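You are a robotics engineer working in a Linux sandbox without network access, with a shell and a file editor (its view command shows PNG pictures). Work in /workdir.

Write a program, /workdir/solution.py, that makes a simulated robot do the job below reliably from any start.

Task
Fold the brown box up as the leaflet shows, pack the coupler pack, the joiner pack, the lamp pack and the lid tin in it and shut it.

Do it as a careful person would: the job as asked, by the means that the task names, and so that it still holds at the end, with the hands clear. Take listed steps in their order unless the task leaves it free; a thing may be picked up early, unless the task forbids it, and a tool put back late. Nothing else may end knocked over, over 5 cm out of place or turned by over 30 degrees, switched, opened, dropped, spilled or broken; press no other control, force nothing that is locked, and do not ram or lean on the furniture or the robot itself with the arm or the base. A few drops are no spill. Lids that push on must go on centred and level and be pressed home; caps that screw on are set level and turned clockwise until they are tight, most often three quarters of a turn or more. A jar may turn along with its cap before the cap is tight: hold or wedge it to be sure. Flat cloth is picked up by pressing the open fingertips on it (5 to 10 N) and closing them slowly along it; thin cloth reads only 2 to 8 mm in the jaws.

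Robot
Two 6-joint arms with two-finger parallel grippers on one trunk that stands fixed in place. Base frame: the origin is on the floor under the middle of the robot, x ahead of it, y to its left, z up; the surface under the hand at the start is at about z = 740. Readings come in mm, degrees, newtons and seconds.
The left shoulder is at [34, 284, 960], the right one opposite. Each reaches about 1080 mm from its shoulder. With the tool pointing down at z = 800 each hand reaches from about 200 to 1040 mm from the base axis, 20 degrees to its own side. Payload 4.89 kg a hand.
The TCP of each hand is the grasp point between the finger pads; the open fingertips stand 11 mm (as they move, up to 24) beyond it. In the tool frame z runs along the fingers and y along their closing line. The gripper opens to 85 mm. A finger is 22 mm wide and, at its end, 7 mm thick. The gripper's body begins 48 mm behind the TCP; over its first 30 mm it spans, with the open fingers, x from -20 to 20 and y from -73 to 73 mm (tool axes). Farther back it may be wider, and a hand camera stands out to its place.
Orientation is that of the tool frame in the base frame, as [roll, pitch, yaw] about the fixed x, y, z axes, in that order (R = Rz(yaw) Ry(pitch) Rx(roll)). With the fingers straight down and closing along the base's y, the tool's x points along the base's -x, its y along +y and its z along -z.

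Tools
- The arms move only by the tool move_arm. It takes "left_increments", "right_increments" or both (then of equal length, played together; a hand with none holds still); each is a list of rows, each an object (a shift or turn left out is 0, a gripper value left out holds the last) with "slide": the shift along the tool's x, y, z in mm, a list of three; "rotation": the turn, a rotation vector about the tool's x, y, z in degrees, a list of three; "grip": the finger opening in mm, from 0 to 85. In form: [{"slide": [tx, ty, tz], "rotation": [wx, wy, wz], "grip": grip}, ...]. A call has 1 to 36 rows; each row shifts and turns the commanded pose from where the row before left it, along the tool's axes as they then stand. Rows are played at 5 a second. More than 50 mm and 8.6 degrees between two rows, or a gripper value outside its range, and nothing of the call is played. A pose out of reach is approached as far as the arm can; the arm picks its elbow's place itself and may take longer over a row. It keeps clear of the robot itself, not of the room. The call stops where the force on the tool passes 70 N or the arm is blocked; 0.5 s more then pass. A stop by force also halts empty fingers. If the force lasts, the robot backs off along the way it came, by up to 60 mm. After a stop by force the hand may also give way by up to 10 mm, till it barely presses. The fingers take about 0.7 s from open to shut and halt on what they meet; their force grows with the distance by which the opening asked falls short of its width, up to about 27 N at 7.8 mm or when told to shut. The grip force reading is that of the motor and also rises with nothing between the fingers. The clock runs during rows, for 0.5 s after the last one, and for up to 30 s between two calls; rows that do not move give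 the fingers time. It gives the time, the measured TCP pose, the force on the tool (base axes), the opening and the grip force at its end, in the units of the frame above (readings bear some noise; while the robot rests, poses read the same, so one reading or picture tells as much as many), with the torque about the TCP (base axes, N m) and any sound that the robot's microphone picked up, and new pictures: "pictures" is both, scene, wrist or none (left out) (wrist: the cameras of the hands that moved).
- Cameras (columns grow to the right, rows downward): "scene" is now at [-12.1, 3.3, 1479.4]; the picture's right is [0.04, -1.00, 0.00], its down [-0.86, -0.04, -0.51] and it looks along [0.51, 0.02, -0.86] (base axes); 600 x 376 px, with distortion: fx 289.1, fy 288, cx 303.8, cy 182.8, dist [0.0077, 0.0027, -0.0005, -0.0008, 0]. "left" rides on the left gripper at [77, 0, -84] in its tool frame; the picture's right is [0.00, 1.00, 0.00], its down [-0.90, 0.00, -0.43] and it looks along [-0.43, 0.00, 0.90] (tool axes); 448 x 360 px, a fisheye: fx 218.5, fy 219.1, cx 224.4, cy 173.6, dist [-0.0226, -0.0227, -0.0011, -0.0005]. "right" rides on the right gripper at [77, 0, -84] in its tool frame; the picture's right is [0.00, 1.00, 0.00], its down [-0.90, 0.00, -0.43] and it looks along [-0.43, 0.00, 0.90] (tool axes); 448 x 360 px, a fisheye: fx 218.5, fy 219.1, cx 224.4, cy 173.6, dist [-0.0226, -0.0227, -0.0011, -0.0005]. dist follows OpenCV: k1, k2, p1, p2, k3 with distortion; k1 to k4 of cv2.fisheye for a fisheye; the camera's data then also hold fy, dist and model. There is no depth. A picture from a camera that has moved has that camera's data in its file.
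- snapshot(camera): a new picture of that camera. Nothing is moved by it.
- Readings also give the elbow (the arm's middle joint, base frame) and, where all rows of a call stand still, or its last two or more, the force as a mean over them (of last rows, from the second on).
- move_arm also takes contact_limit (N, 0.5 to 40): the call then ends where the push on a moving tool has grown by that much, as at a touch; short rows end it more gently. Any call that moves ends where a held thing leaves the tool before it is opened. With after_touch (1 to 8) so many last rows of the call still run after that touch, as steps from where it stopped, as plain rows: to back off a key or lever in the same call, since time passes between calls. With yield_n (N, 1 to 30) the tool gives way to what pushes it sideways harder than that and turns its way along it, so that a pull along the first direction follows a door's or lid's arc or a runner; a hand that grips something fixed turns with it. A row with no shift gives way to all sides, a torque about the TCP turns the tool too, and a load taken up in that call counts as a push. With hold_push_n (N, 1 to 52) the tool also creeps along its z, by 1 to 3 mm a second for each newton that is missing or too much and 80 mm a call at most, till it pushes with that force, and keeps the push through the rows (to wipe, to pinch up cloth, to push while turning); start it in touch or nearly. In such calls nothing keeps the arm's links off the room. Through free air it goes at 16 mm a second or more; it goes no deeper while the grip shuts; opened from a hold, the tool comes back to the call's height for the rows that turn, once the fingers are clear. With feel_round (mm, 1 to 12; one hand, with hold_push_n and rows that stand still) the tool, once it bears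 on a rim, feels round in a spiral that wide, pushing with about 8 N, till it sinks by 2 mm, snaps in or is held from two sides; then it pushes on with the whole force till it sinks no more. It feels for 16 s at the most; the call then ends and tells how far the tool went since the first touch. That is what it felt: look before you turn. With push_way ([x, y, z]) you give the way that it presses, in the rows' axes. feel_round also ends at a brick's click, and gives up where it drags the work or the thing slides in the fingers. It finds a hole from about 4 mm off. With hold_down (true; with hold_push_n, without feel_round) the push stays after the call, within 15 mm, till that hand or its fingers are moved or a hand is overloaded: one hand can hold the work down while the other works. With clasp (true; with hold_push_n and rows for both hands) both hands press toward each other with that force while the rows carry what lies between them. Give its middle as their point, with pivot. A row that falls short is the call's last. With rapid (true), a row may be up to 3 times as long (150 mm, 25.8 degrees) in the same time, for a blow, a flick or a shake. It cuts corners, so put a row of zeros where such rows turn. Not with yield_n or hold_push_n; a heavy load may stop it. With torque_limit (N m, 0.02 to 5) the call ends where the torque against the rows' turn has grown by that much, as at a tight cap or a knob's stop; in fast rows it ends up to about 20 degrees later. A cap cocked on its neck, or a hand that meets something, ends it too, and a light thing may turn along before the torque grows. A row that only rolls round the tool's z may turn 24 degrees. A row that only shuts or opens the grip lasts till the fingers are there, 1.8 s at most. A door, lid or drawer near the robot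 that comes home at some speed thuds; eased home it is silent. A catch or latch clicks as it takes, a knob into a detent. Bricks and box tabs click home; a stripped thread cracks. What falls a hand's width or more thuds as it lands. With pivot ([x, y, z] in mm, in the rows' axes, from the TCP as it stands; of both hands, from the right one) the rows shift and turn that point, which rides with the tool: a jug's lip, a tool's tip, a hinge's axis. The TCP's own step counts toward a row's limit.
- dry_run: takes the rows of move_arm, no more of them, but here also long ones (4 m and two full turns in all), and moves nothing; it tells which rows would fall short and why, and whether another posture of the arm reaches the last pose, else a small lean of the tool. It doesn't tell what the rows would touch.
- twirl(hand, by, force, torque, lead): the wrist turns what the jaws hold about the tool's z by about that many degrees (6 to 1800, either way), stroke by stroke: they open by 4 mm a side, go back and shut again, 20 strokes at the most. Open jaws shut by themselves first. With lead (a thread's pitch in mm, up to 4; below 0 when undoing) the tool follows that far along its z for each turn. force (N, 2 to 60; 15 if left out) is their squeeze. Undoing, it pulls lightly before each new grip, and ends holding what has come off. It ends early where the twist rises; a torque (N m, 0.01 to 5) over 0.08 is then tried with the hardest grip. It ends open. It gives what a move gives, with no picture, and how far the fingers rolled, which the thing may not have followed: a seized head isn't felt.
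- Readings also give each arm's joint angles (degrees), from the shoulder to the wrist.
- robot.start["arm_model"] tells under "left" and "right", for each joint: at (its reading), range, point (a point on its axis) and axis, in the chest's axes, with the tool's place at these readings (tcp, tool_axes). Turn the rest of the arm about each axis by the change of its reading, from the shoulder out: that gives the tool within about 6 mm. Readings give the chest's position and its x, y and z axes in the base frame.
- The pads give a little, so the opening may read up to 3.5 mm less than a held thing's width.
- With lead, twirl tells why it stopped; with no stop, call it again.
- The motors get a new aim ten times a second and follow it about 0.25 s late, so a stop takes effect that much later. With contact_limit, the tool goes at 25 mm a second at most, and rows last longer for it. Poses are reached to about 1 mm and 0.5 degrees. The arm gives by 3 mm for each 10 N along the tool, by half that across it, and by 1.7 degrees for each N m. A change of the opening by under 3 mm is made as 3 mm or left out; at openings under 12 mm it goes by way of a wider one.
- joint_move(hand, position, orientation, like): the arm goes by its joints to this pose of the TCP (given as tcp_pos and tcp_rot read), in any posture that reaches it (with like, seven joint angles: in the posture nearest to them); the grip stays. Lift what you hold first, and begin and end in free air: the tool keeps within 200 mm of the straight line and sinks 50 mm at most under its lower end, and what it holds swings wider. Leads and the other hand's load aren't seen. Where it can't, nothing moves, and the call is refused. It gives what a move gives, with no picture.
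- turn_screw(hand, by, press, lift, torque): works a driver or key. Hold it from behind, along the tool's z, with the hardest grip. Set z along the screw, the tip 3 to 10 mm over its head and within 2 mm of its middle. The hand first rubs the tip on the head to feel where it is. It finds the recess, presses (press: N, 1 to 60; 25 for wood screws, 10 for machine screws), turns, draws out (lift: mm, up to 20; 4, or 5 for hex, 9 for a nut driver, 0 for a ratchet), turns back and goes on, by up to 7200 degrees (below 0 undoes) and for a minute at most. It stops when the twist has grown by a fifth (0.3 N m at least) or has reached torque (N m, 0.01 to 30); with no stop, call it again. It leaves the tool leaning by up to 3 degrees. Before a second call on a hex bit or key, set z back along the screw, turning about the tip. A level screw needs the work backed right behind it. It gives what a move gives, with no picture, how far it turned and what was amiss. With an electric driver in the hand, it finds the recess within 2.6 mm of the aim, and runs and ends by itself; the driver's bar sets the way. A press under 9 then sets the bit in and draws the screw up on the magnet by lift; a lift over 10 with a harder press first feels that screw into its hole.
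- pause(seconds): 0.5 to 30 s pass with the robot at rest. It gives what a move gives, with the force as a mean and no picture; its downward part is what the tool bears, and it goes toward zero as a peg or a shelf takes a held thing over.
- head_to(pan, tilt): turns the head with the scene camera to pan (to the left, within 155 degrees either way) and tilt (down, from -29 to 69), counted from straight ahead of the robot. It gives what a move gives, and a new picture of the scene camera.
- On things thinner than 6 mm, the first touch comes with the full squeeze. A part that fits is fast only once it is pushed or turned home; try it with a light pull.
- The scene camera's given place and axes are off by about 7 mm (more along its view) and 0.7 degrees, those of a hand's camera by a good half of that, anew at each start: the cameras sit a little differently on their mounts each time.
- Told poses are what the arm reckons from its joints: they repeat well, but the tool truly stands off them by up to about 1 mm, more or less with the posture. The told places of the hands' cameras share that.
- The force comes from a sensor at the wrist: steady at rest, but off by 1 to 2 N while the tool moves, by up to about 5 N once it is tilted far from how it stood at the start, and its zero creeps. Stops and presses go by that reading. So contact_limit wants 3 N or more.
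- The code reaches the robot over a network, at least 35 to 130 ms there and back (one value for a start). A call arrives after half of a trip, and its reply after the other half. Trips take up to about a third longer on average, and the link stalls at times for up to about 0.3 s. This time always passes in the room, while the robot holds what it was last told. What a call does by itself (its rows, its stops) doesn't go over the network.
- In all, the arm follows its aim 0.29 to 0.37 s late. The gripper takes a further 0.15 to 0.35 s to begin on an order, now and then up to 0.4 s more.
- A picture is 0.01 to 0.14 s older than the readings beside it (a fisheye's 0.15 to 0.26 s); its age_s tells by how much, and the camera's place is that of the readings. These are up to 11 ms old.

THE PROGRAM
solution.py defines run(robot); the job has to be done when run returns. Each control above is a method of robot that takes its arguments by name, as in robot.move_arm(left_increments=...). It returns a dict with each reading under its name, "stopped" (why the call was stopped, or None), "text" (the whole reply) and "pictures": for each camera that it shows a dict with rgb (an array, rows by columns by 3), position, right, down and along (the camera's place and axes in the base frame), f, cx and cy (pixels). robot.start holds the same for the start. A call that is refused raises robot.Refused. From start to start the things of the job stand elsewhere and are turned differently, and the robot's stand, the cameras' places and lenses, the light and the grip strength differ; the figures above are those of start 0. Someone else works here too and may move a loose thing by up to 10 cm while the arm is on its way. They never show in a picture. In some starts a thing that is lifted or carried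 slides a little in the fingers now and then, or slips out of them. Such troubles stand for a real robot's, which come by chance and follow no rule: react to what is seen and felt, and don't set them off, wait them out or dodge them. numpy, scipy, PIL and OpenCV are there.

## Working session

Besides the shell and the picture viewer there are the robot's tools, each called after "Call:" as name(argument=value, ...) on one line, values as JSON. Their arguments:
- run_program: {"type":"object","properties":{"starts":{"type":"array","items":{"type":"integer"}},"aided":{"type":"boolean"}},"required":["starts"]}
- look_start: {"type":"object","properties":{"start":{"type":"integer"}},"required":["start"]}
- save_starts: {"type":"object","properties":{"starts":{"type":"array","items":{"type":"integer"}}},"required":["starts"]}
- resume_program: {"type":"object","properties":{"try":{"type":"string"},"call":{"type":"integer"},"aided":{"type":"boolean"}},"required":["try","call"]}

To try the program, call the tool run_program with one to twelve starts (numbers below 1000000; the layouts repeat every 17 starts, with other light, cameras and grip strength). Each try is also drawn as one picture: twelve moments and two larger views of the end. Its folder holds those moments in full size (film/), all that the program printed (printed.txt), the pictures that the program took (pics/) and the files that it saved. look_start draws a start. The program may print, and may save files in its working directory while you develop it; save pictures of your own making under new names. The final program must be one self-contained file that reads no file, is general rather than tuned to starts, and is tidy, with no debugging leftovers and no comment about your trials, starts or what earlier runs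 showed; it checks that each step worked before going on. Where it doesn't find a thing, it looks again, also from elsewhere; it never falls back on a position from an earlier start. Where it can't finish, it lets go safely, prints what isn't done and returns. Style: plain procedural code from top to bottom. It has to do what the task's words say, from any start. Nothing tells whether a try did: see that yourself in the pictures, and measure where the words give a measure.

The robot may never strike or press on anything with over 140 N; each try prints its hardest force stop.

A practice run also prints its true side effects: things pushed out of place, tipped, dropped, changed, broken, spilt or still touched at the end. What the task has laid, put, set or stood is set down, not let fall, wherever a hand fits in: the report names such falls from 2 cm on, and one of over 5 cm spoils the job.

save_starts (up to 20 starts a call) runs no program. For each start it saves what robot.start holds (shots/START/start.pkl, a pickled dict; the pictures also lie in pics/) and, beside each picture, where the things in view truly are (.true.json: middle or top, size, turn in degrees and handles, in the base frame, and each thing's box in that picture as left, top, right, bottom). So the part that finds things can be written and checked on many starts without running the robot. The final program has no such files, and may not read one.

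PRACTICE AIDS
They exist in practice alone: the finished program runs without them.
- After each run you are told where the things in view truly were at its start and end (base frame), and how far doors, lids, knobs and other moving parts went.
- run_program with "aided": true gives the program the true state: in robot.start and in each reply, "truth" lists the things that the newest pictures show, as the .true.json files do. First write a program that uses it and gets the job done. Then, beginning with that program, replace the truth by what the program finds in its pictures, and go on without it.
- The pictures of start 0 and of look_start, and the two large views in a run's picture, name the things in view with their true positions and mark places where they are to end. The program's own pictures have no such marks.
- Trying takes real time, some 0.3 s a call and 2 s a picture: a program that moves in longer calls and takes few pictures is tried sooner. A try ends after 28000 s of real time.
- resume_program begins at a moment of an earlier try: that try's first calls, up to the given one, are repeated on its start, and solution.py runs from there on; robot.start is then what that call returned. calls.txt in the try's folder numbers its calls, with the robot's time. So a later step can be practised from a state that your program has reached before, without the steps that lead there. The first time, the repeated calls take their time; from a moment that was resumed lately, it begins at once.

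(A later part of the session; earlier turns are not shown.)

```bash
cd /workdir && cat src/b_see.py src/b_things.py
```

```text
# ---------------------------------------------------------------- cameras

def as_view(picture, camera):
    """A picture with its logarithmic brightness and two colour ratios."""
    log_rgb = np.log(picture['rgb'].astype(np.float32) + 3)
    tones = np.dstack([log_rgb[..., 1], log_rgb[..., 0] - log_rgb[..., 1], log_rgb[..., 2] - log_rgb[..., 1]])
    return dict(picture, camera=camera, tones=tones, smooth=cv2.GaussianBlur(tones, (0, 0), 1.2))


def look(*cameras):
    wait(0.5)
    return [as_view(S['robot'].snapshot(camera=camera)['pictures'][camera], camera) for camera in cameras]


def eye(view, mount=None):
    """A camera's true place and axes: those told, corrected by how it was found to sit on its mount."""
    mount = S['mount'][view['camera']] if mount is None else mount
    axes = np.column_stack([view['right'], view['down'], view['along']])
    return view['position'] + axes @ mount[:3], axes @ turn(mount[3:])


def project(view, points, mount=None):
    """Pixels of points given in the base frame; what the camera can't see comes out far off the picture."""
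    place, axes = eye(view, mount)
    x, y, z = np.moveaxis((points - place) @ axes, -1, 0)
    k = view['dist']
    if view['model'] == 'fisheye':
        r = np.hypot(x, y) + 1e-9
        t = np.arctan2(r, z)
        scale = np.where(t < 1.04, t * np.polyval([k[3], k[2], k[1], k[0], 1], t * t), 50) / r
        a, b = x * scale, y * scale
    else:
        x, y = np.clip(x / np.maximum(z, 1), -2, 2), np.clip(y / np.maximum(z, 1), -2, 2)
        r2 = x * x + y * y
        scale = np.polyval([k[4], k[1], k[0], 1], r2)
        a = x * scale + 2 * k[2] * x * y + k[3] * (r2 + 2 * x * x)
        b = y * scale + 2 * k[3] * x * y + k[2] * (r2 + 2 * y * y)
    return np.stack([view['cx'] + view['f'] * a, view['cy'] + view['fy'] * b], -1)


def sample(image, pixels):
    """An image's values at a two-dimensional array of pixels; nan off the picture."""
    pixels = pixels.astype(np.float32)
    return cv2.remap(image, pixels[..., 0], pixels[..., 1], cv2.INTER_LINEAR,
                     borderMode=cv2.BORDER_CONSTANT, borderValue=[np.nan] * 4)


def plane(centre, half, cell, height=0.0):
    """A square grid of points level with the table, in the base frame: x by row, y by column."""
    steps = np.arange(-half, half + cell / 2, cell)
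    x, y = np.meshgrid(centre[0] + steps, centre[1] + steps, indexing='ij')
    return np.dstack([x, y, np.full_like(x, TABLE + height)])


def wood_tones(view):
    """The table top's brightness and colour in this picture."""
    tones = sample(view['smooth'], project(view, plane(S['origin'], 320, 8))).reshape(-1, 3)
    tones = tones[(tones[:, 1] > 0) & (tones[:, 1] < 0.4) & (tones[:, 2] < -0.2) & (tones[:, 0] > 3.4)]
    return np.median(tones, 0) if len(tones) > 20 else np.array([4.9, 0.17, -0.4])


def card_image(view):
    """How much like card, as against wood, each pixel is; nan where it is neither. This mix of colours hides the grain."""
    if 'card' not in view:
        wood = wood_tones(view)
        light, red, blue = np.moveaxis(view['smooth'] - wood, -1, 0)
        brown = (light > -1.5) & (red > -0.11) & (red < 0.3) & (blue > -0.5) & (blue < 0.22)
        brown = ndimage.binary_erosion(ndimage.binary_closing(brown, iterations=1), iterations=1)
        view['card'] = np.where(brown, (view['tones'] - wood) @ np.float32([-0.5, 2, 1]), np.nan).astype(np.float32)
    return view['card']


# ---------------------------------------------------------------- finding the box

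def mirrored(half):
    return half + [(u, -v) for u, v in half[::-1]]


def blank_panels():
    """The flat blank's panels: the one each hangs on, a point of its crease, the way it points and its outline."""
    panels = {
        'floor': (None, (0, 0), 0, mirrored([(-59.3, 91.5), (59.3, 91.5)])),
        'front': ('floor', (-59.3, 0), 180, mirrored([(-104.3, 91.5), (-59.3, 91.5)])),
        'top': ('front', (-104.3, 0), 180, mirrored([(-111, 88), (-104.3, 88)])),
        'inner': ('top', (-111, 0), 180, mirrored([(-153, 86), (-111, 88)])),
        'back': ('floor', (59.3, 0), 0, mirrored([(59.3, 91.5), (104.3, 91.5)])),
        'lid': ('back', (104.3, 0), 0, mirrored([(104.3, 89), (212.4, 89)])),
        'flap': ('lid', (212.4, 0), 0, mirrored([(212.4, 82), (249, 70.5)])),
    }
    for s in (1, -1):
        def side_of(outline):
            return [(u, v * s) for u, v in outline]
        panels['side', s] = ('floor', (0, 91.5 * s), 90 * s, side_of([(-55.7, 91.5), (-55.7, 136), (55.7, 136), (55.7, 91.5)]))
        panels['wing', s] = ('lid', (0, 87.5 * s), 90 * s, side_of([(111, 87.5), (118, 101), (125, 109), (140, 118), (153, 123.8), (192.5, 123.8), (205, 87.5)]))
        panels['ear', s, -1] = (('side', s), (-55.7, 0), 180, side_of([(-55.7, 93.5), (-55.7, 134), (-92, 134), (-113, 125), (-113, 93.5)]))
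        panels['ear', s, 1] = (('side', s), (55.7, 0), 0, side_of([(55.7, 93.5), (55.7, 134), (88, 134), (108.5, 124.5), (108.5, 93.5)]))
        panels['tab', s] = ('inner', (-153, 0), 180, side_of([(-153, 31), (-153, 67), (-156, 67), (-156, 31)]))
    return panels


def slabs(angles):
    """The corners of each panel's two faces in the box's frame, with the creases folded by these angles."""
    frames, corners = {None: (np.eye(3), np.zeros(3))}, {}
    for name, (parent, hinge, out, outline) in blank_panels().items():
        R, t = frames[parent]
        fold, hinge = turn(np.cross(unit(out), UP) * angles.get(name, 0)), np.array([*hinge, 1.5])
        R, t = frames[name] = R @ fold, t + R @ (hinge - fold @ hinge)
        corners[name] = np.array([(u, v, z) for z in (0, 3) for u, v in outline]) @ R.T + t
    return corners


def placed(points, box):
    return points @ rz(box[2]).T + [box[0], box[1], TABLE]


def shadows(view, box, angles):
    """Each panel as this camera sees it against the table: its outline there, and the corners that make it, in the box's frame."""
    lamp = (eye(view)[0] - [box[0], box[1], TABLE]) @ rz(box[2])
    outlines = []
    for corners in slabs(angles).values():
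        flat = lamp[:2] + (corners[:, :2] - lamp[:2]) * lamp[2] / np.maximum(lamp[2] - corners[:, 2:], 10)
        order = cv2.convexHull(flat.astype(np.float32), returnPoints=False)[:, 0]
        outlines.append((flat[order], corners[order]))
    return outlines


def silhouette(view, box, angles):
    """Short pieces of the box's outline as this camera sees it, each as five points in a row; and the ways out from them."""
    outlines, pieces, marks, ways = shadows(view, box, angles), [], [], []
    for flat, corners in outlines:
        for a, b, p, q in zip(flat, np.roll(flat, -1, 0), corners, np.roll(corners, -1, 0)):
            count = int(np.linalg.norm(q - p) / 11)
            out = np.array([b[1] - a[1], a[0] - b[0], 0]) / max(np.linalg.norm(b - a), 1e-6)
            for k in (np.arange(count * 5).reshape(-1, 5, 1) + 1) / (count * 5 + 1):
                pieces.append(p + k * (q - p))
                marks.append(a + k[2] * (b - a))
                ways.append(out)
    pieces, marks, ways = np.array(pieces), np.array(marks), np.array(ways)
    free = np.ones(len(pieces), bool)
    for flat, _ in outlines:
        edge = np.roll(flat, -1, 0) - flat
        for reach in (1.0, 6.0):
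            to = (marks + reach * ways[:, :2])[:, None] - flat
            free &= ~(edge[:, 0] * to[..., 1] > edge[:, 1] * to[..., 0]).all(1)
    return pieces[free], ways[free]


def match_edges(view, box, angles, reach):
    """Look across each piece of the outline, up to `reach` mm either way, for the step from card to wood.

    Behind a raised edge the wood may lie in shadow, so there the step may go either way.
    Returns the pieces' middles, the picture's normals there, and where along these the steps are."""
    pieces, ways = silhouette(view, box, angles)
    pixels = project(view, placed(pieces, box))
    along = pixels[:, 4] - pixels[:, 0]
    normal = along[:, ::-1] * [1, -1] / np.maximum(np.linalg.norm(along, axis=1), 1e-6)[:, None]
    scale = ((project(view, placed(pieces[:, 2] + ways, box)) - pixels[:, 2]) * normal).sum(1)
    normal *= np.sign(scale)[:, None]
    limit = np.clip(np.abs(scale) * reach, 2.5, 16)
    steps = np.arange(-20, 20.1, 0.5)
    spots = pixels[:, :, None] + normal[:, None, None] * steps[:, None]
    profile = sample(card_image(view), spots.reshape(len(pieces), -1, 2)).reshape(len(pieces), 5, -1).mean(1)
    fall = -ndimage.gaussian_filter1d(profile, 2.0, axis=1, order=1, truncate=2.5) * 5
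    seen = np.isfinite(fall[:, len(steps) // 2]) & (np.abs(scale) > 0.15)
    fall = np.nan_to_num(np.maximum(fall, -0.6 * fall * (pieces[:, 2, 2:] > 15)))
    nearness = np.where(np.abs(steps) <= limit[:, None], 1 - 0.4 * (steps / limit[:, None]) ** 2, 0)
    peaks = fall * (fall == ndimage.maximum_filter1d(fall, 3, axis=1))
    best = np.clip(np.argmax(peaks * nearness, 1), 1, len(steps) - 2)
    before, peak, after = (fall[np.arange(len(pieces)), best + j] for j in (-1, 0, 1))
    shift = steps[best] + 0.25 * np.clip((before - after) / np.minimum(before - 2 * peak + after, -1e-6), -1, 1)
    found = seen & (peak > 0.06) & (np.abs(shift) <= limit)
    return {'points': pieces[found, 2], 'normal': normal[found], 'seen': seen.sum(),
            'goal': (pixels[found, 2] * normal[found]).sum(1) + shift[found]}


def misses(view, edges, box, mount=None):
    """By how many pixels the outline misses the edges that were matched to it."""
    return (project(view, placed(edges['points'], box), mount) * edges['normal']).sum(1) - edges['goal']


def evidence(views, box, angles):
    """How many pieces of the outline the pictures bear out, and how many they show at all."""
    edges = [match_edges(view, box, angles, 3) for view in views]
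    found = sum(np.exp(-(misses(view, e, box) / 2) ** 2).sum() for view, e in zip(views, edges))
    return found, max(sum(e['seen'] for e in edges), 30)


def fit_box(views, box, angles, calibrate=False):
    """Fit the box's outline to the pictures, and with `calibrate` the cameras' mounts too.

    Returns the share of its visible outline that was found where it should be, and the box's pose."""
    cameras = sorted({view['camera'] for view in views}) if calibrate else []
    x = np.concatenate([box] + [S['mount'][camera] for camera in cameras])
    expected = np.concatenate([box, np.zeros(6 * len(cameras))])
    spread = np.array([6, 6, 3] + [4, 4, 4, 0.5, 0.5, 0.5] * len(cameras))

    def errors(y):
        mounts = dict(zip(cameras, y[3:].reshape(-1, 6)))
        seen = [misses(view, e, y[:3], mounts.get(view['camera'])) for view, e in zip(views, edges)]
        return np.concatenate(seen + [0.7 * (y - expected) / spread])

    for reach, slack in [(10, 2.5), (6, 1.2), (3, 0.7), (2, 0.5)]:
        edges = [match_edges(view, x[:3], angles, reach) for view in views]
        x = least_squares(errors, x, loss='cauchy', f_scale=slack, x_scale=spread, max_nfev=15).x
        S['mount'].update(zip(cameras, x[3:].reshape(-1, 6)))
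    found, seen = evidence(views, x[:3], angles)
    return found / seen, tuple(x[:3])


def search_box(views, angles, centre, reach, headings):
    """The rough pose in which the box's outline matches the pictures best, within `reach` mm of a place."""
    cell, half = 3.0, 300
    grid = plane(centre, cell * round(reach / cell) + half, cell)
    slopes = []
    for view in views:
        card = sample(card_image(view), project(view, grid))
        known = np.isfinite(card).astype(np.float32)
        card = cv2.GaussianBlur(np.nan_to_num(card), (0, 0), 1) / np.maximum(cv2.GaussianBlur(known, (0, 0), 1), 1e-3)
        slope = np.dstack(np.gradient(card)) * cv2.erode(known, None)[..., None]
        slopes.append((slope / (np.linalg.norm(slope, axis=2, keepdims=True) + 0.025)).astype(np.float32))
    best = (-np.inf, None)
    for heading in headings:
        score = 0
        for view, slope in zip(views, slopes):
            shape = np.zeros((201, 201), np.float32)
            for flat, _ in shadows(view, (centre[0], centre[1], heading), angles):
                cells = (flat @ rz(heading)[:2, :2].T + half) / cell
                cv2.fillConvexPoly(shape, np.int32(np.clip(cells[:, ::-1], -2000, 2000) * 16), 1, shift=4)
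            score = score + cv2.matchTemplate(slope, np.dstack(np.gradient(cv2.GaussianBlur(shape, (0, 0), 1.2))), cv2.TM_CCORR)
        i, j = np.unravel_index(np.argmax(score), score.shape)
        best = max(best, (score[i, j], (*grid[i + 100, j + 100, :2], wrap(heading))))
    return np.array(best[1])


# ---------------------------------------------------------------- finding the things

THINGS = {
    'coupler pack': {'colour': 'red', 'size': (62, 40, 19), 'slot': (27, 35)},
    'lid tin': {'colour': 'white', 'size': (45, 45, 18), 'slot': (27, -41)},
    'joiner pack': {'colour': 'blue', 'size': (60, 36, 18), 'slot': (-21, 36)},
    'lamp pack': {'colour': 'green', 'size': (52, 38, 19), 'slot': (-21, -39)},
}


def colours(view):
    """Which pixels are red, blue, green, white or brown, judged against the table's own colour."""
    if 'colours' not in view:
        light, red, blue = np.moveaxis(cv2.GaussianBlur(view['tones'], (0, 0), 0.7) - wood_tones(view), -1, 0)
        warm, cool = 0.84 * red + 0.54 * blue, 0.84 * blue - 0.54 * red
        bar = (0.65 if view['camera'] == 'scene' else 1) + np.clip(-0.4 * light - 0.25, 0, 0.6)
        found = {'red': warm > 0.26 * bar, 'blue': cool > 0.28 + 0.2 * bar}
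        found['green'] = (warm < -0.17 * bar) & (cool > 0.05) & ~found['blue']
        plain = ~(found['red'] | found['blue'] | found['green'])
        found['white'] = plain & (cool > 0.125) & (light > -1)
        found['brown'] = plain & (cool <= 0.125) & (light > -1.8)
        view['colours'] = {colour: mask.astype(np.float32) for colour, mask in found.items()}
    return view['colours']


def spot_thing(view, name, centre, reach, lift=0.0):
    """Look for a thing within `reach` mm of a place, its underside `lift` mm over the table.

    Returns how good the sighting is and the thing's pose (x, y, heading) in the base frame, or None."""
    colour, (length, breadth, height) = THINGS[name]['colour'], THINGS[name]['size']
    cell = 1.0 if reach < 60 else 2.0
    grid = plane(centre, reach + 60, cell, lift + height * (1 if colour == 'white' else 0.5))
    pixels = project(view, grid)
    maps = {key: np.nan_to_num(sample(mask, pixels)) for key, mask in colours(view).items()}
    radius = np.hypot(*np.ogrid[-56:57:cell, -56:57:cell])

    def mean(image, inner, outer):
        ring = np.float32((radius >= inner) & (radius <= outer))
        return cv2.filter2D(image, -1, ring / ring.sum())

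    own, white = maps[colour], maps['white']
    if colour == 'white':
        score = 2 * (mean(own - 2 * (maps['red'] + maps['blue'] + maps['green']), 0, 22) - mean(own, 25, 32)) - 0.9
    else:
        score = np.minimum(4 * mean(own, 0, 32), mean(own + white, 0, 26)) - 2 * mean(own, 46, 56)
    score *= (mean(maps['brown'], 28, 56) > 0.22) & (np.linalg.norm(grid[..., :2] - centre[:2], axis=2) <= reach)
    peak = np.unravel_index(np.argmax(score), score.shape)
    if score[peak] < 0.5:
        return None
    sight = grid[peak] - eye(view)[0]
    merit = score[peak] - np.linalg.norm(sight) / 2000
    if colour == 'white':
        return merit, (*grid[peak][:2], 0.0)
    border = (own > 0.5) & (np.linalg.norm(grid - grid[peak], axis=2) < 50)
    label = (white > 0.5) & (ndimage.distance_transform_edt(~border) * cell < 14)
    parts, _ = ndimage.label(border | label if np.linalg.norm(sight) > 300 else border)
    areas = np.bincount(parts.ravel())[1:]
    middle, sides, heading = cv2.minAreaRect(np.float32(grid[np.isin(parts, 1 + np.flatnonzero(areas > 0.08 * areas.max()))][:, :2]))
    if not (length - 10 < max(sides) < length + 28 and breadth - 10 < min(sides) < breadth + 28):
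        return None
    middle = middle - unit(bearing(sight))[:2] * breadth * height / (4 * -sight[2])
    return merit, (*middle, heading + 90 * (sides[1] > sides[0]))


def sight_thing(views, name, centre, reach):
    """Take the best sighting of a thing as its pose. Returns whether there was one."""
    sightings = [sighting for view in views if (sighting := spot_thing(view, name, centre, reach))]
    if sightings:
        S['things'][name] = np.array(max(sightings)[1])
    return bool(sightings)


def thing(name):
    """A thing's place and heading in the box's frame."""
    x, y, heading = S['things'][name]
    return to_box([x, y, TABLE]), heading - S['box'][2]


def rim(name):
    """Points round a thing's top edge, in the box's frame."""
    (place, heading), (length, breadth, height) = thing(name), THINGS[name]['size']
    ring = np.array([unit(a) for a in range(0, 360, 9)])
    if length > breadth:
        ring /= np.abs(ring).max(1, keepdims=True)
    return place + (ring * [length / 2, breadth / 2, 0]) @ rz(heading).T + UP * height


def panel_points(angles):
    """Points along the edges and diagonals of the box's panels, in its own frame."""
    k = np.linspace(0, 1, 19)[:, None, None]
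    return np.concatenate([(corners + k * (np.roll(corners, shift, 0) - corners)).reshape(-1, 3)
                           for corners in slabs(angles).values() for shift in (1, 2)])


# ---------------------------------------------------------------- looking

def look_down(hand, place, side):
    """A picture from 300 mm over a place in the box's frame, with the camera on this side of the hand (base frame)."""
    camera = side - S['box'][2]
    R = tool(camera, camera, 5)
    lens = np.array([place[0], place[1], 300.0]) + 69 * unit(camera)
    travel(hand, lens - R @ [77, 0, -84 - finger_reach(85)], R, 85, 40)
    return look(hand)[0]


def survey():
    """Find the flat blank and the things, and learn from the blank how the cameras sit on their mounts."""
    for attempt in range(4):
        if attempt:
            park(*HANDS)
            note(S['robot'].head_to(pan=(0, 15, -15)[attempt - 1], tilt=55))
        S['mount'] = {camera: np.zeros(6) for camera in HANDS + ('scene',)}
        scene, views = look('scene')[0], []
        rough = search_box([scene], {}, (520, 0), 300, range(0, 360, 4))
        set_box(rough)
        for hand, side in (('left', 1), ('right', -1)):
            park(other(hand))
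            views += [look_down(hand, (45, 0), a * side) for a in (60, 150, 240)]
        box = search_box(views, {}, rough, 45, rough[2] + np.arange(-8, 9, 2))
        for _ in range(2):
            share, box = fit_box(views, box, {}, calibrate=True)
        log('survey', round(share, 2), np.array(box), S['mount']['left'], S['mount']['right'])
        if share > 0.5 and min(fit_box([view], box, {})[0] for view in views) > 0.4:
            set_box(box)
            S['mount']['scene'][:3] = np.append(box[:2] - rough[:2], 0) @ eye(scene)[1]
            S['survey'] = views + [scene]
            for name in THINGS:
                if not sight_thing(S['survey'], name, S['origin'], 480):
                    search_for(name)
                compare(name)
            return
    raise RuntimeError('the flat box was not found')


def find_box():
    """Look at the box with both hands' cameras and set its frame anew. Returns by how far it has moved."""
    old = S['box']
    for attempt in range(3):
        views = S['views'] = look(*HANDS)
        share, box = fit_box(views, old, S['angles'])
        if share < 0.65:
            rough = search_box(views + look('scene'), S['angles'], old, 130 + 100 * attempt, old[2] + np.arange(-44, 45, 4))
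            rival, elsewhere = fit_box(views, rough, S['angles'])
            log('    rival', round(share, 2), round(rival, 2), elsewhere - old)
            if rival > share + 0.05:
                share, box = rival, elsewhere
        if share > 0.35:
            set_box((box[0], box[1], old[2] + wrap(box[2] - old[2])))
            compare('box', share, old)
            for name in set(S['things']) - S['packed'] - {S['carried']}:
                sight_thing(views, name, S['things'][name], 120)
            return np.linalg.norm((S['box'] - old) * [1, 1, 2.5]) + 100 * attempt
        if S['carried']:
            break
        park(*HANDS)
    raise RuntimeError('the box was lost from sight')


def best_fold(choices):
    """Which of these sets of crease angles the last pictures of the box bear out best; the first is given the benefit of the doubt."""
    merits = [np.dot(evidence(S['views'], S['box'], {**S['angles'], **choice}), [1, -0.5]) for choice in choices]
    log('    folds', *choices[0], np.round(merits).astype(int))
    merits[0] += 3
    best = choices[int(np.argmax(merits))]
    S['angles'].update(best)
    return best


def stand_up(hand, angles):
    """Draw the working hand back and check that these panels stand at about these angles."""
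    S['angles'].update(angles)
    park(hand)
    find_box()
    return all([best_fold([{panel: angle}, {panel: 38}, {panel: 0}])[panel] == angle for panel, angle in angles.items()])


def search_for(name):
    """Look for a thing all over the table: from the head and the parked hands first, then from above, place by place."""
    park(*HANDS)
    if sight_thing(look('scene', *HANDS), name, S['origin'], 480):
        return
    for x, y in [(0, 0), (-100, 230), (120, 230), (-100, -230), (120, -230)]:
        hand, spot = 'left' if y >= 0 else 'right', S['origin'] + [x, y, 0]
        park(other(hand))
        if sight_thing([look_down(hand, to_box(spot), 180)], name, spot, 260):
            return
    raise RuntimeError(f'the {name} was not found')
```

```bash
cd /workdir && cat src/c_fold.py
```

```text
# ---------------------------------------------------------------- folding

def hover(hand, place, R, opening):
    """Bring the hand over a place on the box and look at the box from there, till it stays where it was seen last."""
    for _ in range(4):
        travel(hand, (place[0], place[1], S['clear']), R, opening, 40)
        if find_box() < 8:
            return
    raise RuntimeError('the box does not stay in one place')


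def hold_box(holder, spot, held, newtons, hand, place, R, opening):
    """Pin the box to the table at a spot with one hand, and bring the other over its place of work.

    A thing that lies there is put aside first."""
    spot = np.array(spot, float)
    for _ in range(6):
        park(hand)
        hover(holder, spot, held, 20)
        travel(holder, spot + UP * 25, held, 20)
        move(holder, [(spot + UP * 7, held, 20)], 8)
        bear_down(holder, newtons)
        say('hold', holder)
        hover(hand, place, R, opening)
        room = {name: room_for_hand(rim(name), (*place, 0), bearing(R[:, 0]), opening) for name in THINGS}
        nearest = min(room, key=room.get)
        if room[nearest] < S['margin']:
            S['margin'] = 6
            clear_away(nearest)
        elif np.linalg.norm(tip(holder) - spot - UP * 3) < 8:
            return
    raise RuntimeError('the box could not be held down with room to work on it')


def catch_edge(hand, edge, out, R, opening, preload, standoff):
    """Set the fingertips on the table beside an edge and press their sides against it.

    Returns the place aimed at and the place where the edge was felt, or None if no edge was felt."""
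    n = unit(out)
    p = np.array([edge[0], edge[1], 0.0]) + standoff * n
    travel(hand, p + UP * 50, R, opening)
    if move(hand, [(p + UP * 30, R, opening), (p + UP * 6, R, opening)], 5, contact_limit=6):
        say('blocked', hand)
        S['margin'] = 25
        return None
    move(hand, [(p + UP * 4, R, opening)])
    free = force(hand)
    p = p - UP * 0.5
    for _ in range(5):
        move(hand, [(p, R, opening)])
        if (force(hand) - free)[2] > 1.5:
            break
        p = p - UP * 0.8
    p = p - (standoff - 10) * n
    for _ in range(7):
        move(hand, [(p, R, opening)])
        push = (force(hand) - free) @ n
        if push > preload - 1.5:
            say(f'catch, edge off {(tip(hand) - 11 * n - [edge[0], edge[1], 0]) @ n:.1f}', hand)
            return p, tip(hand) - 11 * n
        p = p - n * min(3, (preload - push) / 3)
    say('no edge', hand)
    move(hand, [(p + 20 * n + UP * 3, R, opening)])
    return None


def lift_panel(hand, hinge, out, length, R, opening, preload, end=80, standoff=16):
    """Break a flat panel's crease by carrying its edge up on the sides of the fingers.

    Returns where the hinge was felt to be, or None if the edge wasn't caught."""
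    n = unit(out)
    caught = catch_edge(hand, np.array([hinge[0], hinge[1], 0.0]) + n * length, out, R, opening, preload, standoff)
    if not caught:
        rise(hand)
        return None
    p, edge = caught
    arc = [p - n * length * (1 - cosd(a)) + UP * length * sind(a) for a in np.linspace(0, end, int(end / 6) + 1)[1:]]
    move(hand, [(q, R, opening) for q in arc], 20)
    say('lifted', hand)
    move(hand, [(arc[-1] + 8 * n + 8 * UP, R, opening), (p + 10 * n + UP * (length + 5), R, opening)], 15)
    return edge - n * length


def overfold(hand, hinge, out, length, R, opening, start, end, dwell, overlap=12, height=0.0):
    """Push a raised panel well past upright and hold it there, so that it springs back to about upright."""
    n, foot = unit(out), np.array([hinge[0], hinge[1], height])

    def at(a):
        if a <= 90:
            return foot + n * (length * cosd(a) + 1.5 * sind(a) + 11) + UP * (length * sind(a) - overlap)
        r = length - overlap
        return foot + n * (r * cosd(a) + 1.5 * sind(a) + 11) + UP * (1.5 + r * sind(a) - 1.5 * cosd(a))

    behind = foot + n * (length + 16)
    move(hand, [(behind + UP * (length + 5), R, opening), (behind + UP * max(2, length * sind(start) - overlap), R, opening)])
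    move(hand, [(at(a), R, opening) for a in np.linspace(start, end, int((end - start) / 8) + 2)], 15)
    wait(dwell)
    say('overfolded', hand)
    back = [at(a) for a in np.linspace(end, 0.4 * end, 8)[1:]]
    move(hand, [(q, R, opening) for q in back + [back[-1] + 8 * n + 40 * UP]], 15)


def fold_up(hand, panel, angle, hinge, out, length, R, opening, preload, end, dwell, overlap):
    """Fold a panel up from the table. Returns whether it stands."""
    if not S['angles'].get(panel):
        hinge = lift_panel(hand, hinge, out, length, R, opening, preload)
    if hinge is not None:
        overfold(hand, hinge, out, length, R, opening, 38, end, dwell, overlap)
    return stand_up(hand, {panel: angle})


def hold_for_side(s):
    """The hand from the far side pins the floor, so that the other is free to work on side s."""
    hand, holder, spot = S['hand'][s], S['hand'][-s], (0, -45 * s, 3)
    hold_box(holder, spot, facing(holder, spot, -90 * s, -90 * s, 15), 27,
             hand, (0, 152 * s), facing(hand, (0, 130 * s, 0), 90 * s), 50)


def fold_side(s):
    hold_for_side(s)
    hand = S['hand'][s]
    R = facing(hand, (0, 130 * s, 0), 90 * s)
    return fold_up(hand, ('side', s), 81, (0, 91.5 * s), 90 * s, 45, R, 50, 11, 138, 15, 12)


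def sweep_ear(s, e, end=157):
    """Sweep the ear at the front (e = -1) or back (e = 1) end of side s inward."""
    hand = S['hand'][s]
    camera = bearing(facing(hand, (0, 100 * s, 0), 90 * s)[:, 0])

    def at(a, gap=0):
        along, n = np.array([cosd(a), -sind(a)]), np.array([sind(a), cosd(a)])
        c = np.array([55.7, 93.5]) + 35 * along + n * (1.5 + 11 * abs(n[1]) + 10 * abs(n[0]) + gap)
        return np.array([e * c[0], s * c[1], 12.0]), tool(camera, bearing([e * n[0], s * n[1]]), 9 * cosd(a) + 9), 0

    p, R, _ = at(0, 14)
    travel(hand, p + UP * 58, R, 0)
    move(hand, [(p, R, 0)] + [at(a) for a in np.linspace(0, end, 17)], 15)
    wait(3)
    say('ear', hand)
    p, R, _ = at(end - 30)
    move(hand, [at(end - 15), (p, R, 0), (p + UP * 58, R, 0)], 20)


def true_up_side(s):
    """Folding the ears drags the side outward; push it upright again."""
    hand = S['hand'][s]
    R = facing(hand, (0, 130 * s, 0), 90 * s)
    travel(hand, (0, 125 * s, 70), R, 30)
    move(hand, [((0, 125 * s, 33), R, 30), ((0, 111 * s, 33), R, 30)], 15)
    move(hand, [((0, 102.5 * s, 33), R, 30)], 5)
    move(hand, [((0, 120 * s, 35), R, 30), ((0, 125 * s, 70), R, 30)], 15)


def fold_ears(s):
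    hold_for_side(s)
    sweep_ear(s, -1)
    sweep_ear(s, 1)
    true_up_side(s)
    return stand_up(S['hand'][s], {('side', s): 81, ('ear', s, -1): 88, ('ear', s, 1): 88})


def hold_for_front(place, opening):
    m = S['mirror']
    hand, holder, spot = S['hand'][-m], S['hand'][m], (20, 12 * m, 3)
    R = facing(hand, (-140, 0, 0), 180)
    hold_box(holder, spot, facing(holder, spot, 45 * m, 45 * m, 22), 42, hand, place, R, opening)
    return hand, R


def crease_front():
    """Fold the inner wall over, then raise the front wall as far as it stays by itself.

    The edge is carried on too tight an arc: that keeps the narrow wall top on the table, and the outer crease gives."""
    hand, R = hold_for_front((-168, 0), 36)
    if not S['angles'].get('inner'):
        hinge = lift_panel(hand, (-115, 0), 180, 37, R, 36, 13)
        if hinge is None:
            return False
        overfold(hand, (hinge[0] + 5, 0), 180, 41, R, 36, 25, 165, 5, height=4)
        dbg('inner')
    lift_panel(hand, (-59.3, 0), 180, 51, R, 36, 9)
    S['angles'].update({'front': 38, 'top': 8, 'inner': 82})
    park(hand)
    find_box()
    return best_fold([{'front': 38, 'top': 8, 'inner': 82}, {'front': 0, 'top': 8, 'inner': 82},
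                      {'front': 0, 'top': 0, 'inner': 0}])['front'] > 0


def pinch_front():
    """Take the front wall and the inner wall between the jaws, and pinch them together over the ears."""
    m = S['mirror']
    hand, v = S['hand'][-m], -15 * m
    camera = bearing(facing(hand, (-60, v, 0), -90 * m, 180, 30)[:, 0])

    def at(u, z, lean, opening):
        """The pose with the outer fingertip at (u, z)."""
        return np.array([u + opening / 2 * cosd(lean), v, z + opening / 2 * sind(lean)]), tool(camera, 180, lean), opening

    def scoop(a, lean, opening):
        r, depth = (36, 0) if 90 - a <= lean else (53, 17)
        return at(-59.3 - r * cosd(a) - 1.5 * sind(a) + depth * sind(lean),
                  1.5 + r * sind(a) - 1.5 * cosd(a) - depth * cosd(lean), lean, opening)

    p, R, opening = at(-103, 14, 30, 74)
    travel(hand, p - R[:, 2] * 60, R, opening)
    move(hand, [(p, R, opening)], 15)
    say('straddle', hand)
    move(hand, [scoop(a, np.interp(a, [35, 80], [30, 42]), np.interp(a, [35, 80], [74, 62])) for a in range(35, 90, 6)])
    say('scooped', hand)
    for stage in [(-62, 35, 42, 40), (-62, 35, 33, 38), (-62, 35, 19, 33), (-61.5, 34, 3, 26), (-61.3, 27, 0, 21),
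                  (-61, 22, 0, 16), (-61, 19, 0, 12), (-61, 17, 0, 8), (-60, 16, 0, 3), (-59.5, 14.5, 0, 0)]:
        move(hand, [at(*stage)], 4)
        say(f'{stage}', hand)
        if np.linalg.norm(force(hand)) > 32:
            return False
    return width(hand) < 14


def press_tabs_home():
    """One hand presses on top of the front wall while the other eases its pinch, till the tabs click into the floor."""
    m = S['mirror']
    pincher, hand = S['hand'][-m], S['hand'][m]
    place, held = aimed(hand)
    move(hand, [((place[0], place[1], 90), held, 20)], 20)
    u, v = tip(pincher)[0] - 0.5, 65 * m
    R = facing(hand, (u, v, 50), 90 * m, 90 * m, 25)
    move(hand, [((20, 80 * m, 90), R, 0), ((u, v, 80), R, 0), ((u, v, 60), R, 0)], 20)
    move(hand, [((u, v, 53), R, 0)], 4)
    for newtons in (44, 52, 52):
        bear_down(hand, newtons)
        say(f'press clicks {S["clicks"]}', hand, pincher)
        for opening in (6, 9, 12, 0):
            if S['clicks'] < 2:
                grip(pincher, opening)
                say(f'grip {opening} clicks {S["clicks"]}', hand, pincher)
        if S['clicks'] >= 2:
            break
    move(hand, [((u, v, 80), R, 0)])


def roll_front():
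    """Bring the front wall upright and lock the inner wall down over the ears. Returns whether the tabs clicked home."""
    hand, _ = hold_for_front((-125, 0), 36)
    S['clicks'] = 0
    if pinch_front():
        press_tabs_home()
    place, R = tip(hand), aimed(hand)[1]
    move(hand, [(place, R, 28)])
    move(hand, [((place[0], place[1], 70), R, 28)])
    locked = {'front': 89.5, 'top': 80, 'inner': 99, ('side', 1): 89, ('side', -1): 89}
    S['angles'].update(locked)
    park(*HANDS)
    find_box()
    sprung = [{'front': front, 'top': top, 'inner': 90} for front in (40, 55, 70) for top in (10, 45)]
    return best_fold([locked] + sprung) == locked and S['clicks'] >= 2


def fold_flap():
    """The flap is left a little short of upright: its springback against the inner wall is what keeps the lid shut."""
    m = S['mirror']
    hand, holder = S['hand'][m], S['hand'][-m]
    spot, R = (120, 0, 3), facing(hand, (240, 0, 0), 180)
    hold_box(holder, spot, facing(holder, spot, 180, 180, 25), 40, hand, (264, 0), R, 36)
    return fold_up(hand, 'flap', 80, (212.4, 0), 0, 36.2, R, 36, 14, 140, 10, 9)


def fold_wing(s):
    hand, holder = S['hand'][s], S['hand'][-s]
    spot, R = (160, -35 * s, 3), facing(hand, (172, 120 * s, 0), 90 * s)
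    hold_box(holder, spot, facing(holder, spot, -90 * s, -90 * s, 15), 32, hand, (172, 139 * s), R, 14)
    return fold_up(hand, ('wing', s), 94, (172, 87.5 * s), 90 * s, 35.7, R, 14, 11, 168, 3, 9)


SHUT = {'back': 88, 'lid': 92}
LID_POSES = [(back, 4) for back in range(0, 67, 6)] + [(50, 30), (52, 55), (70, 55), (85, 55), (87, 70), (88, 80)]


def behind_lid(back, lid, r, R, opening):
    """The pose in which the fingers bear on the lid's outside, r from its hinge, with the back wall and lid so folded."""
    t, lean = back + lid, np.degrees(np.arctan2(-R[0, 2], -R[2, 2]))
    along, n = np.array([cosd(t), 0, sind(t)]), np.array([sind(t), 0, -cosd(t)])
    p = np.array([59.3 + 45 * cosd(back), 0, 1.5 + 45 * sind(back)]) + r * along + 1.5 * n
    if t < 90 - lean:
        p, n = p + (108 - r) * (along - [sind(lean), 0, cosd(lean)]), np.array([cosd(lean), 0, -sind(lean)])
    return p + n * (11 * abs(n @ R[:, 0]) + 7 * abs(n @ R[:, 1])), R, opening


def see_lid():
    """Draw both hands back and see how the back wall and the lid stand."""
    park(*HANDS)
    for _ in range(2):
        find_box()
        best = best_fold([SHUT] + [{'back': back, 'lid': lid} for back, lid in LID_POSES])
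    return best


def raise_back_wall():
    """Carry the lid up till the back wall has been upright; it springs back halfway, which leaves the box open to pack."""
    m = S['mirror']
    hand, holder = S['hand'][m], S['hand'][-m]
    spot, R = (0, -10 * m, 3), facing(hand, (200, 0, 0), 180)
    hold_box(holder, spot, facing(holder, spot, 180, 180, 18), 35, hand, (240, 0), R, 36)
    if S['angles'].get('back', 0) < 10 and lift_panel(hand, (59.3, 0), 0, 154.6, R, 36, 7, end=62, standoff=26) is None:
        return False
    S['clear'] = 165
    dbg('back lifted')
    p, R, _ = behind_lid(15, 0, 92, tool(bearing(R[:, 0]), 0, 25), 36)
    move(hand, [((235, 0, 140), R, 36), ((235, 0, p[2] + 25), R, 36), (p + [15, 0, 0], R, 36)], 25)
    move(hand, [behind_lid(b, 0, 92, R, 36) for b in range(15, 91, 5)], 20)
    wait(8)
    say('back up', hand)
    move(hand, [behind_lid(b, 0, 92, R, 36) for b in range(85, 29, -5)], 20)
    S['angles'].update({'back': 42, 'lid': 5})
    return see_lid()['back'] >= 30


def push_lid_over():
    """One hand pushes the lid over. The other first keeps the box from sliding, then tucks the flap in."""
    m = S['mirror']
    hand, guide = S['hand'][m], S['hand'][-m]
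    upright = facing(guide, (-72, 0, 0), 180)
    aside = tool(bearing(upright[:, 0]), -90 * m, 22)
    camera = bearing(facing(hand, (100, 0, 100), 40 * m)[:, 0])

    def at(back, lid, r=72, lean=32):
        p, R, _ = behind_lid(back, lid, r, tool(camera, 35 * m, lean), 0)
        return p + [0, 6 * m, 0], R, 0

    def guide_at(u, z):
        return (u, -6 * m, z), aside, 0

    park(hand)
    hover(guide, (-90, 0), upright, 60)
    travel(guide, (-84, 0, 60), upright, 60)
    move(guide, [((-84, 0, 38), upright, 60), ((-72.5, 0, 38), upright, 60)], 8)
    p, R, _ = at(30, 0, 92)
    travel(hand, p + [22, 0, 25], R, 0)
    move(hand, [(p + [8, 0, 0], R, 0)] + [at(b, 0, 92) for b in range(30, 80, 10)] + [at(90, 0)], 15)
    move(hand, [at(90, lid) for lid in (10, 20, 30, 40, 50, 55)])
    say('lid 55', hand, guide)
    move(guide, [((-76, 0, 40), upright, 60), ((-76, 0, 55), upright, 30), guide_at(-76, 54.5)], 5)
    move(hand, [at(90, 64)], 4)
    free = force(hand)
    for u, lid in [(-58.5, 70), (-58.5, 76), (-61.5, 80)]:
        move(guide, [guide_at(u, 54.5)], 4)
        move(hand, [at(90, lid)], 4)
        say(f'lid {lid}', hand, guide)
        if np.linalg.norm(force(hand) - free) > 14:
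            return False
    move(guide, [guide_at(-68, 57), ((-120, -70 * m, 90), aside, 0)], 15)
    dbg('guide off', guide)
    move(hand, [at(90, lid, 72, lean) for lid, lean in [(82, 24), (85, 16), (88, 8), (90, 0)]], 4)
    place, R = aimed(hand)
    free = force(hand)
    for z in (44, 40, 37, 35, 33):
        move(hand, [((place[0], place[1], z), R, 0)], 3)
        say(f'press {z}', hand)
        if (force(hand) - free)[2] > 21:
            break
    wait(15)
    dbg('pressed', hand)
    move(hand, [((place[0], place[1], 50), R, 0)], 2)
    move(hand, [((place[0], place[1], 70), R, 0)], 5)
    return True


def shut_lid():
    pushed = push_lid_over()
    S['angles'].update(SHUT if pushed else {'back': 52, 'lid': 55})
    return see_lid() == SHUT and pushed
```

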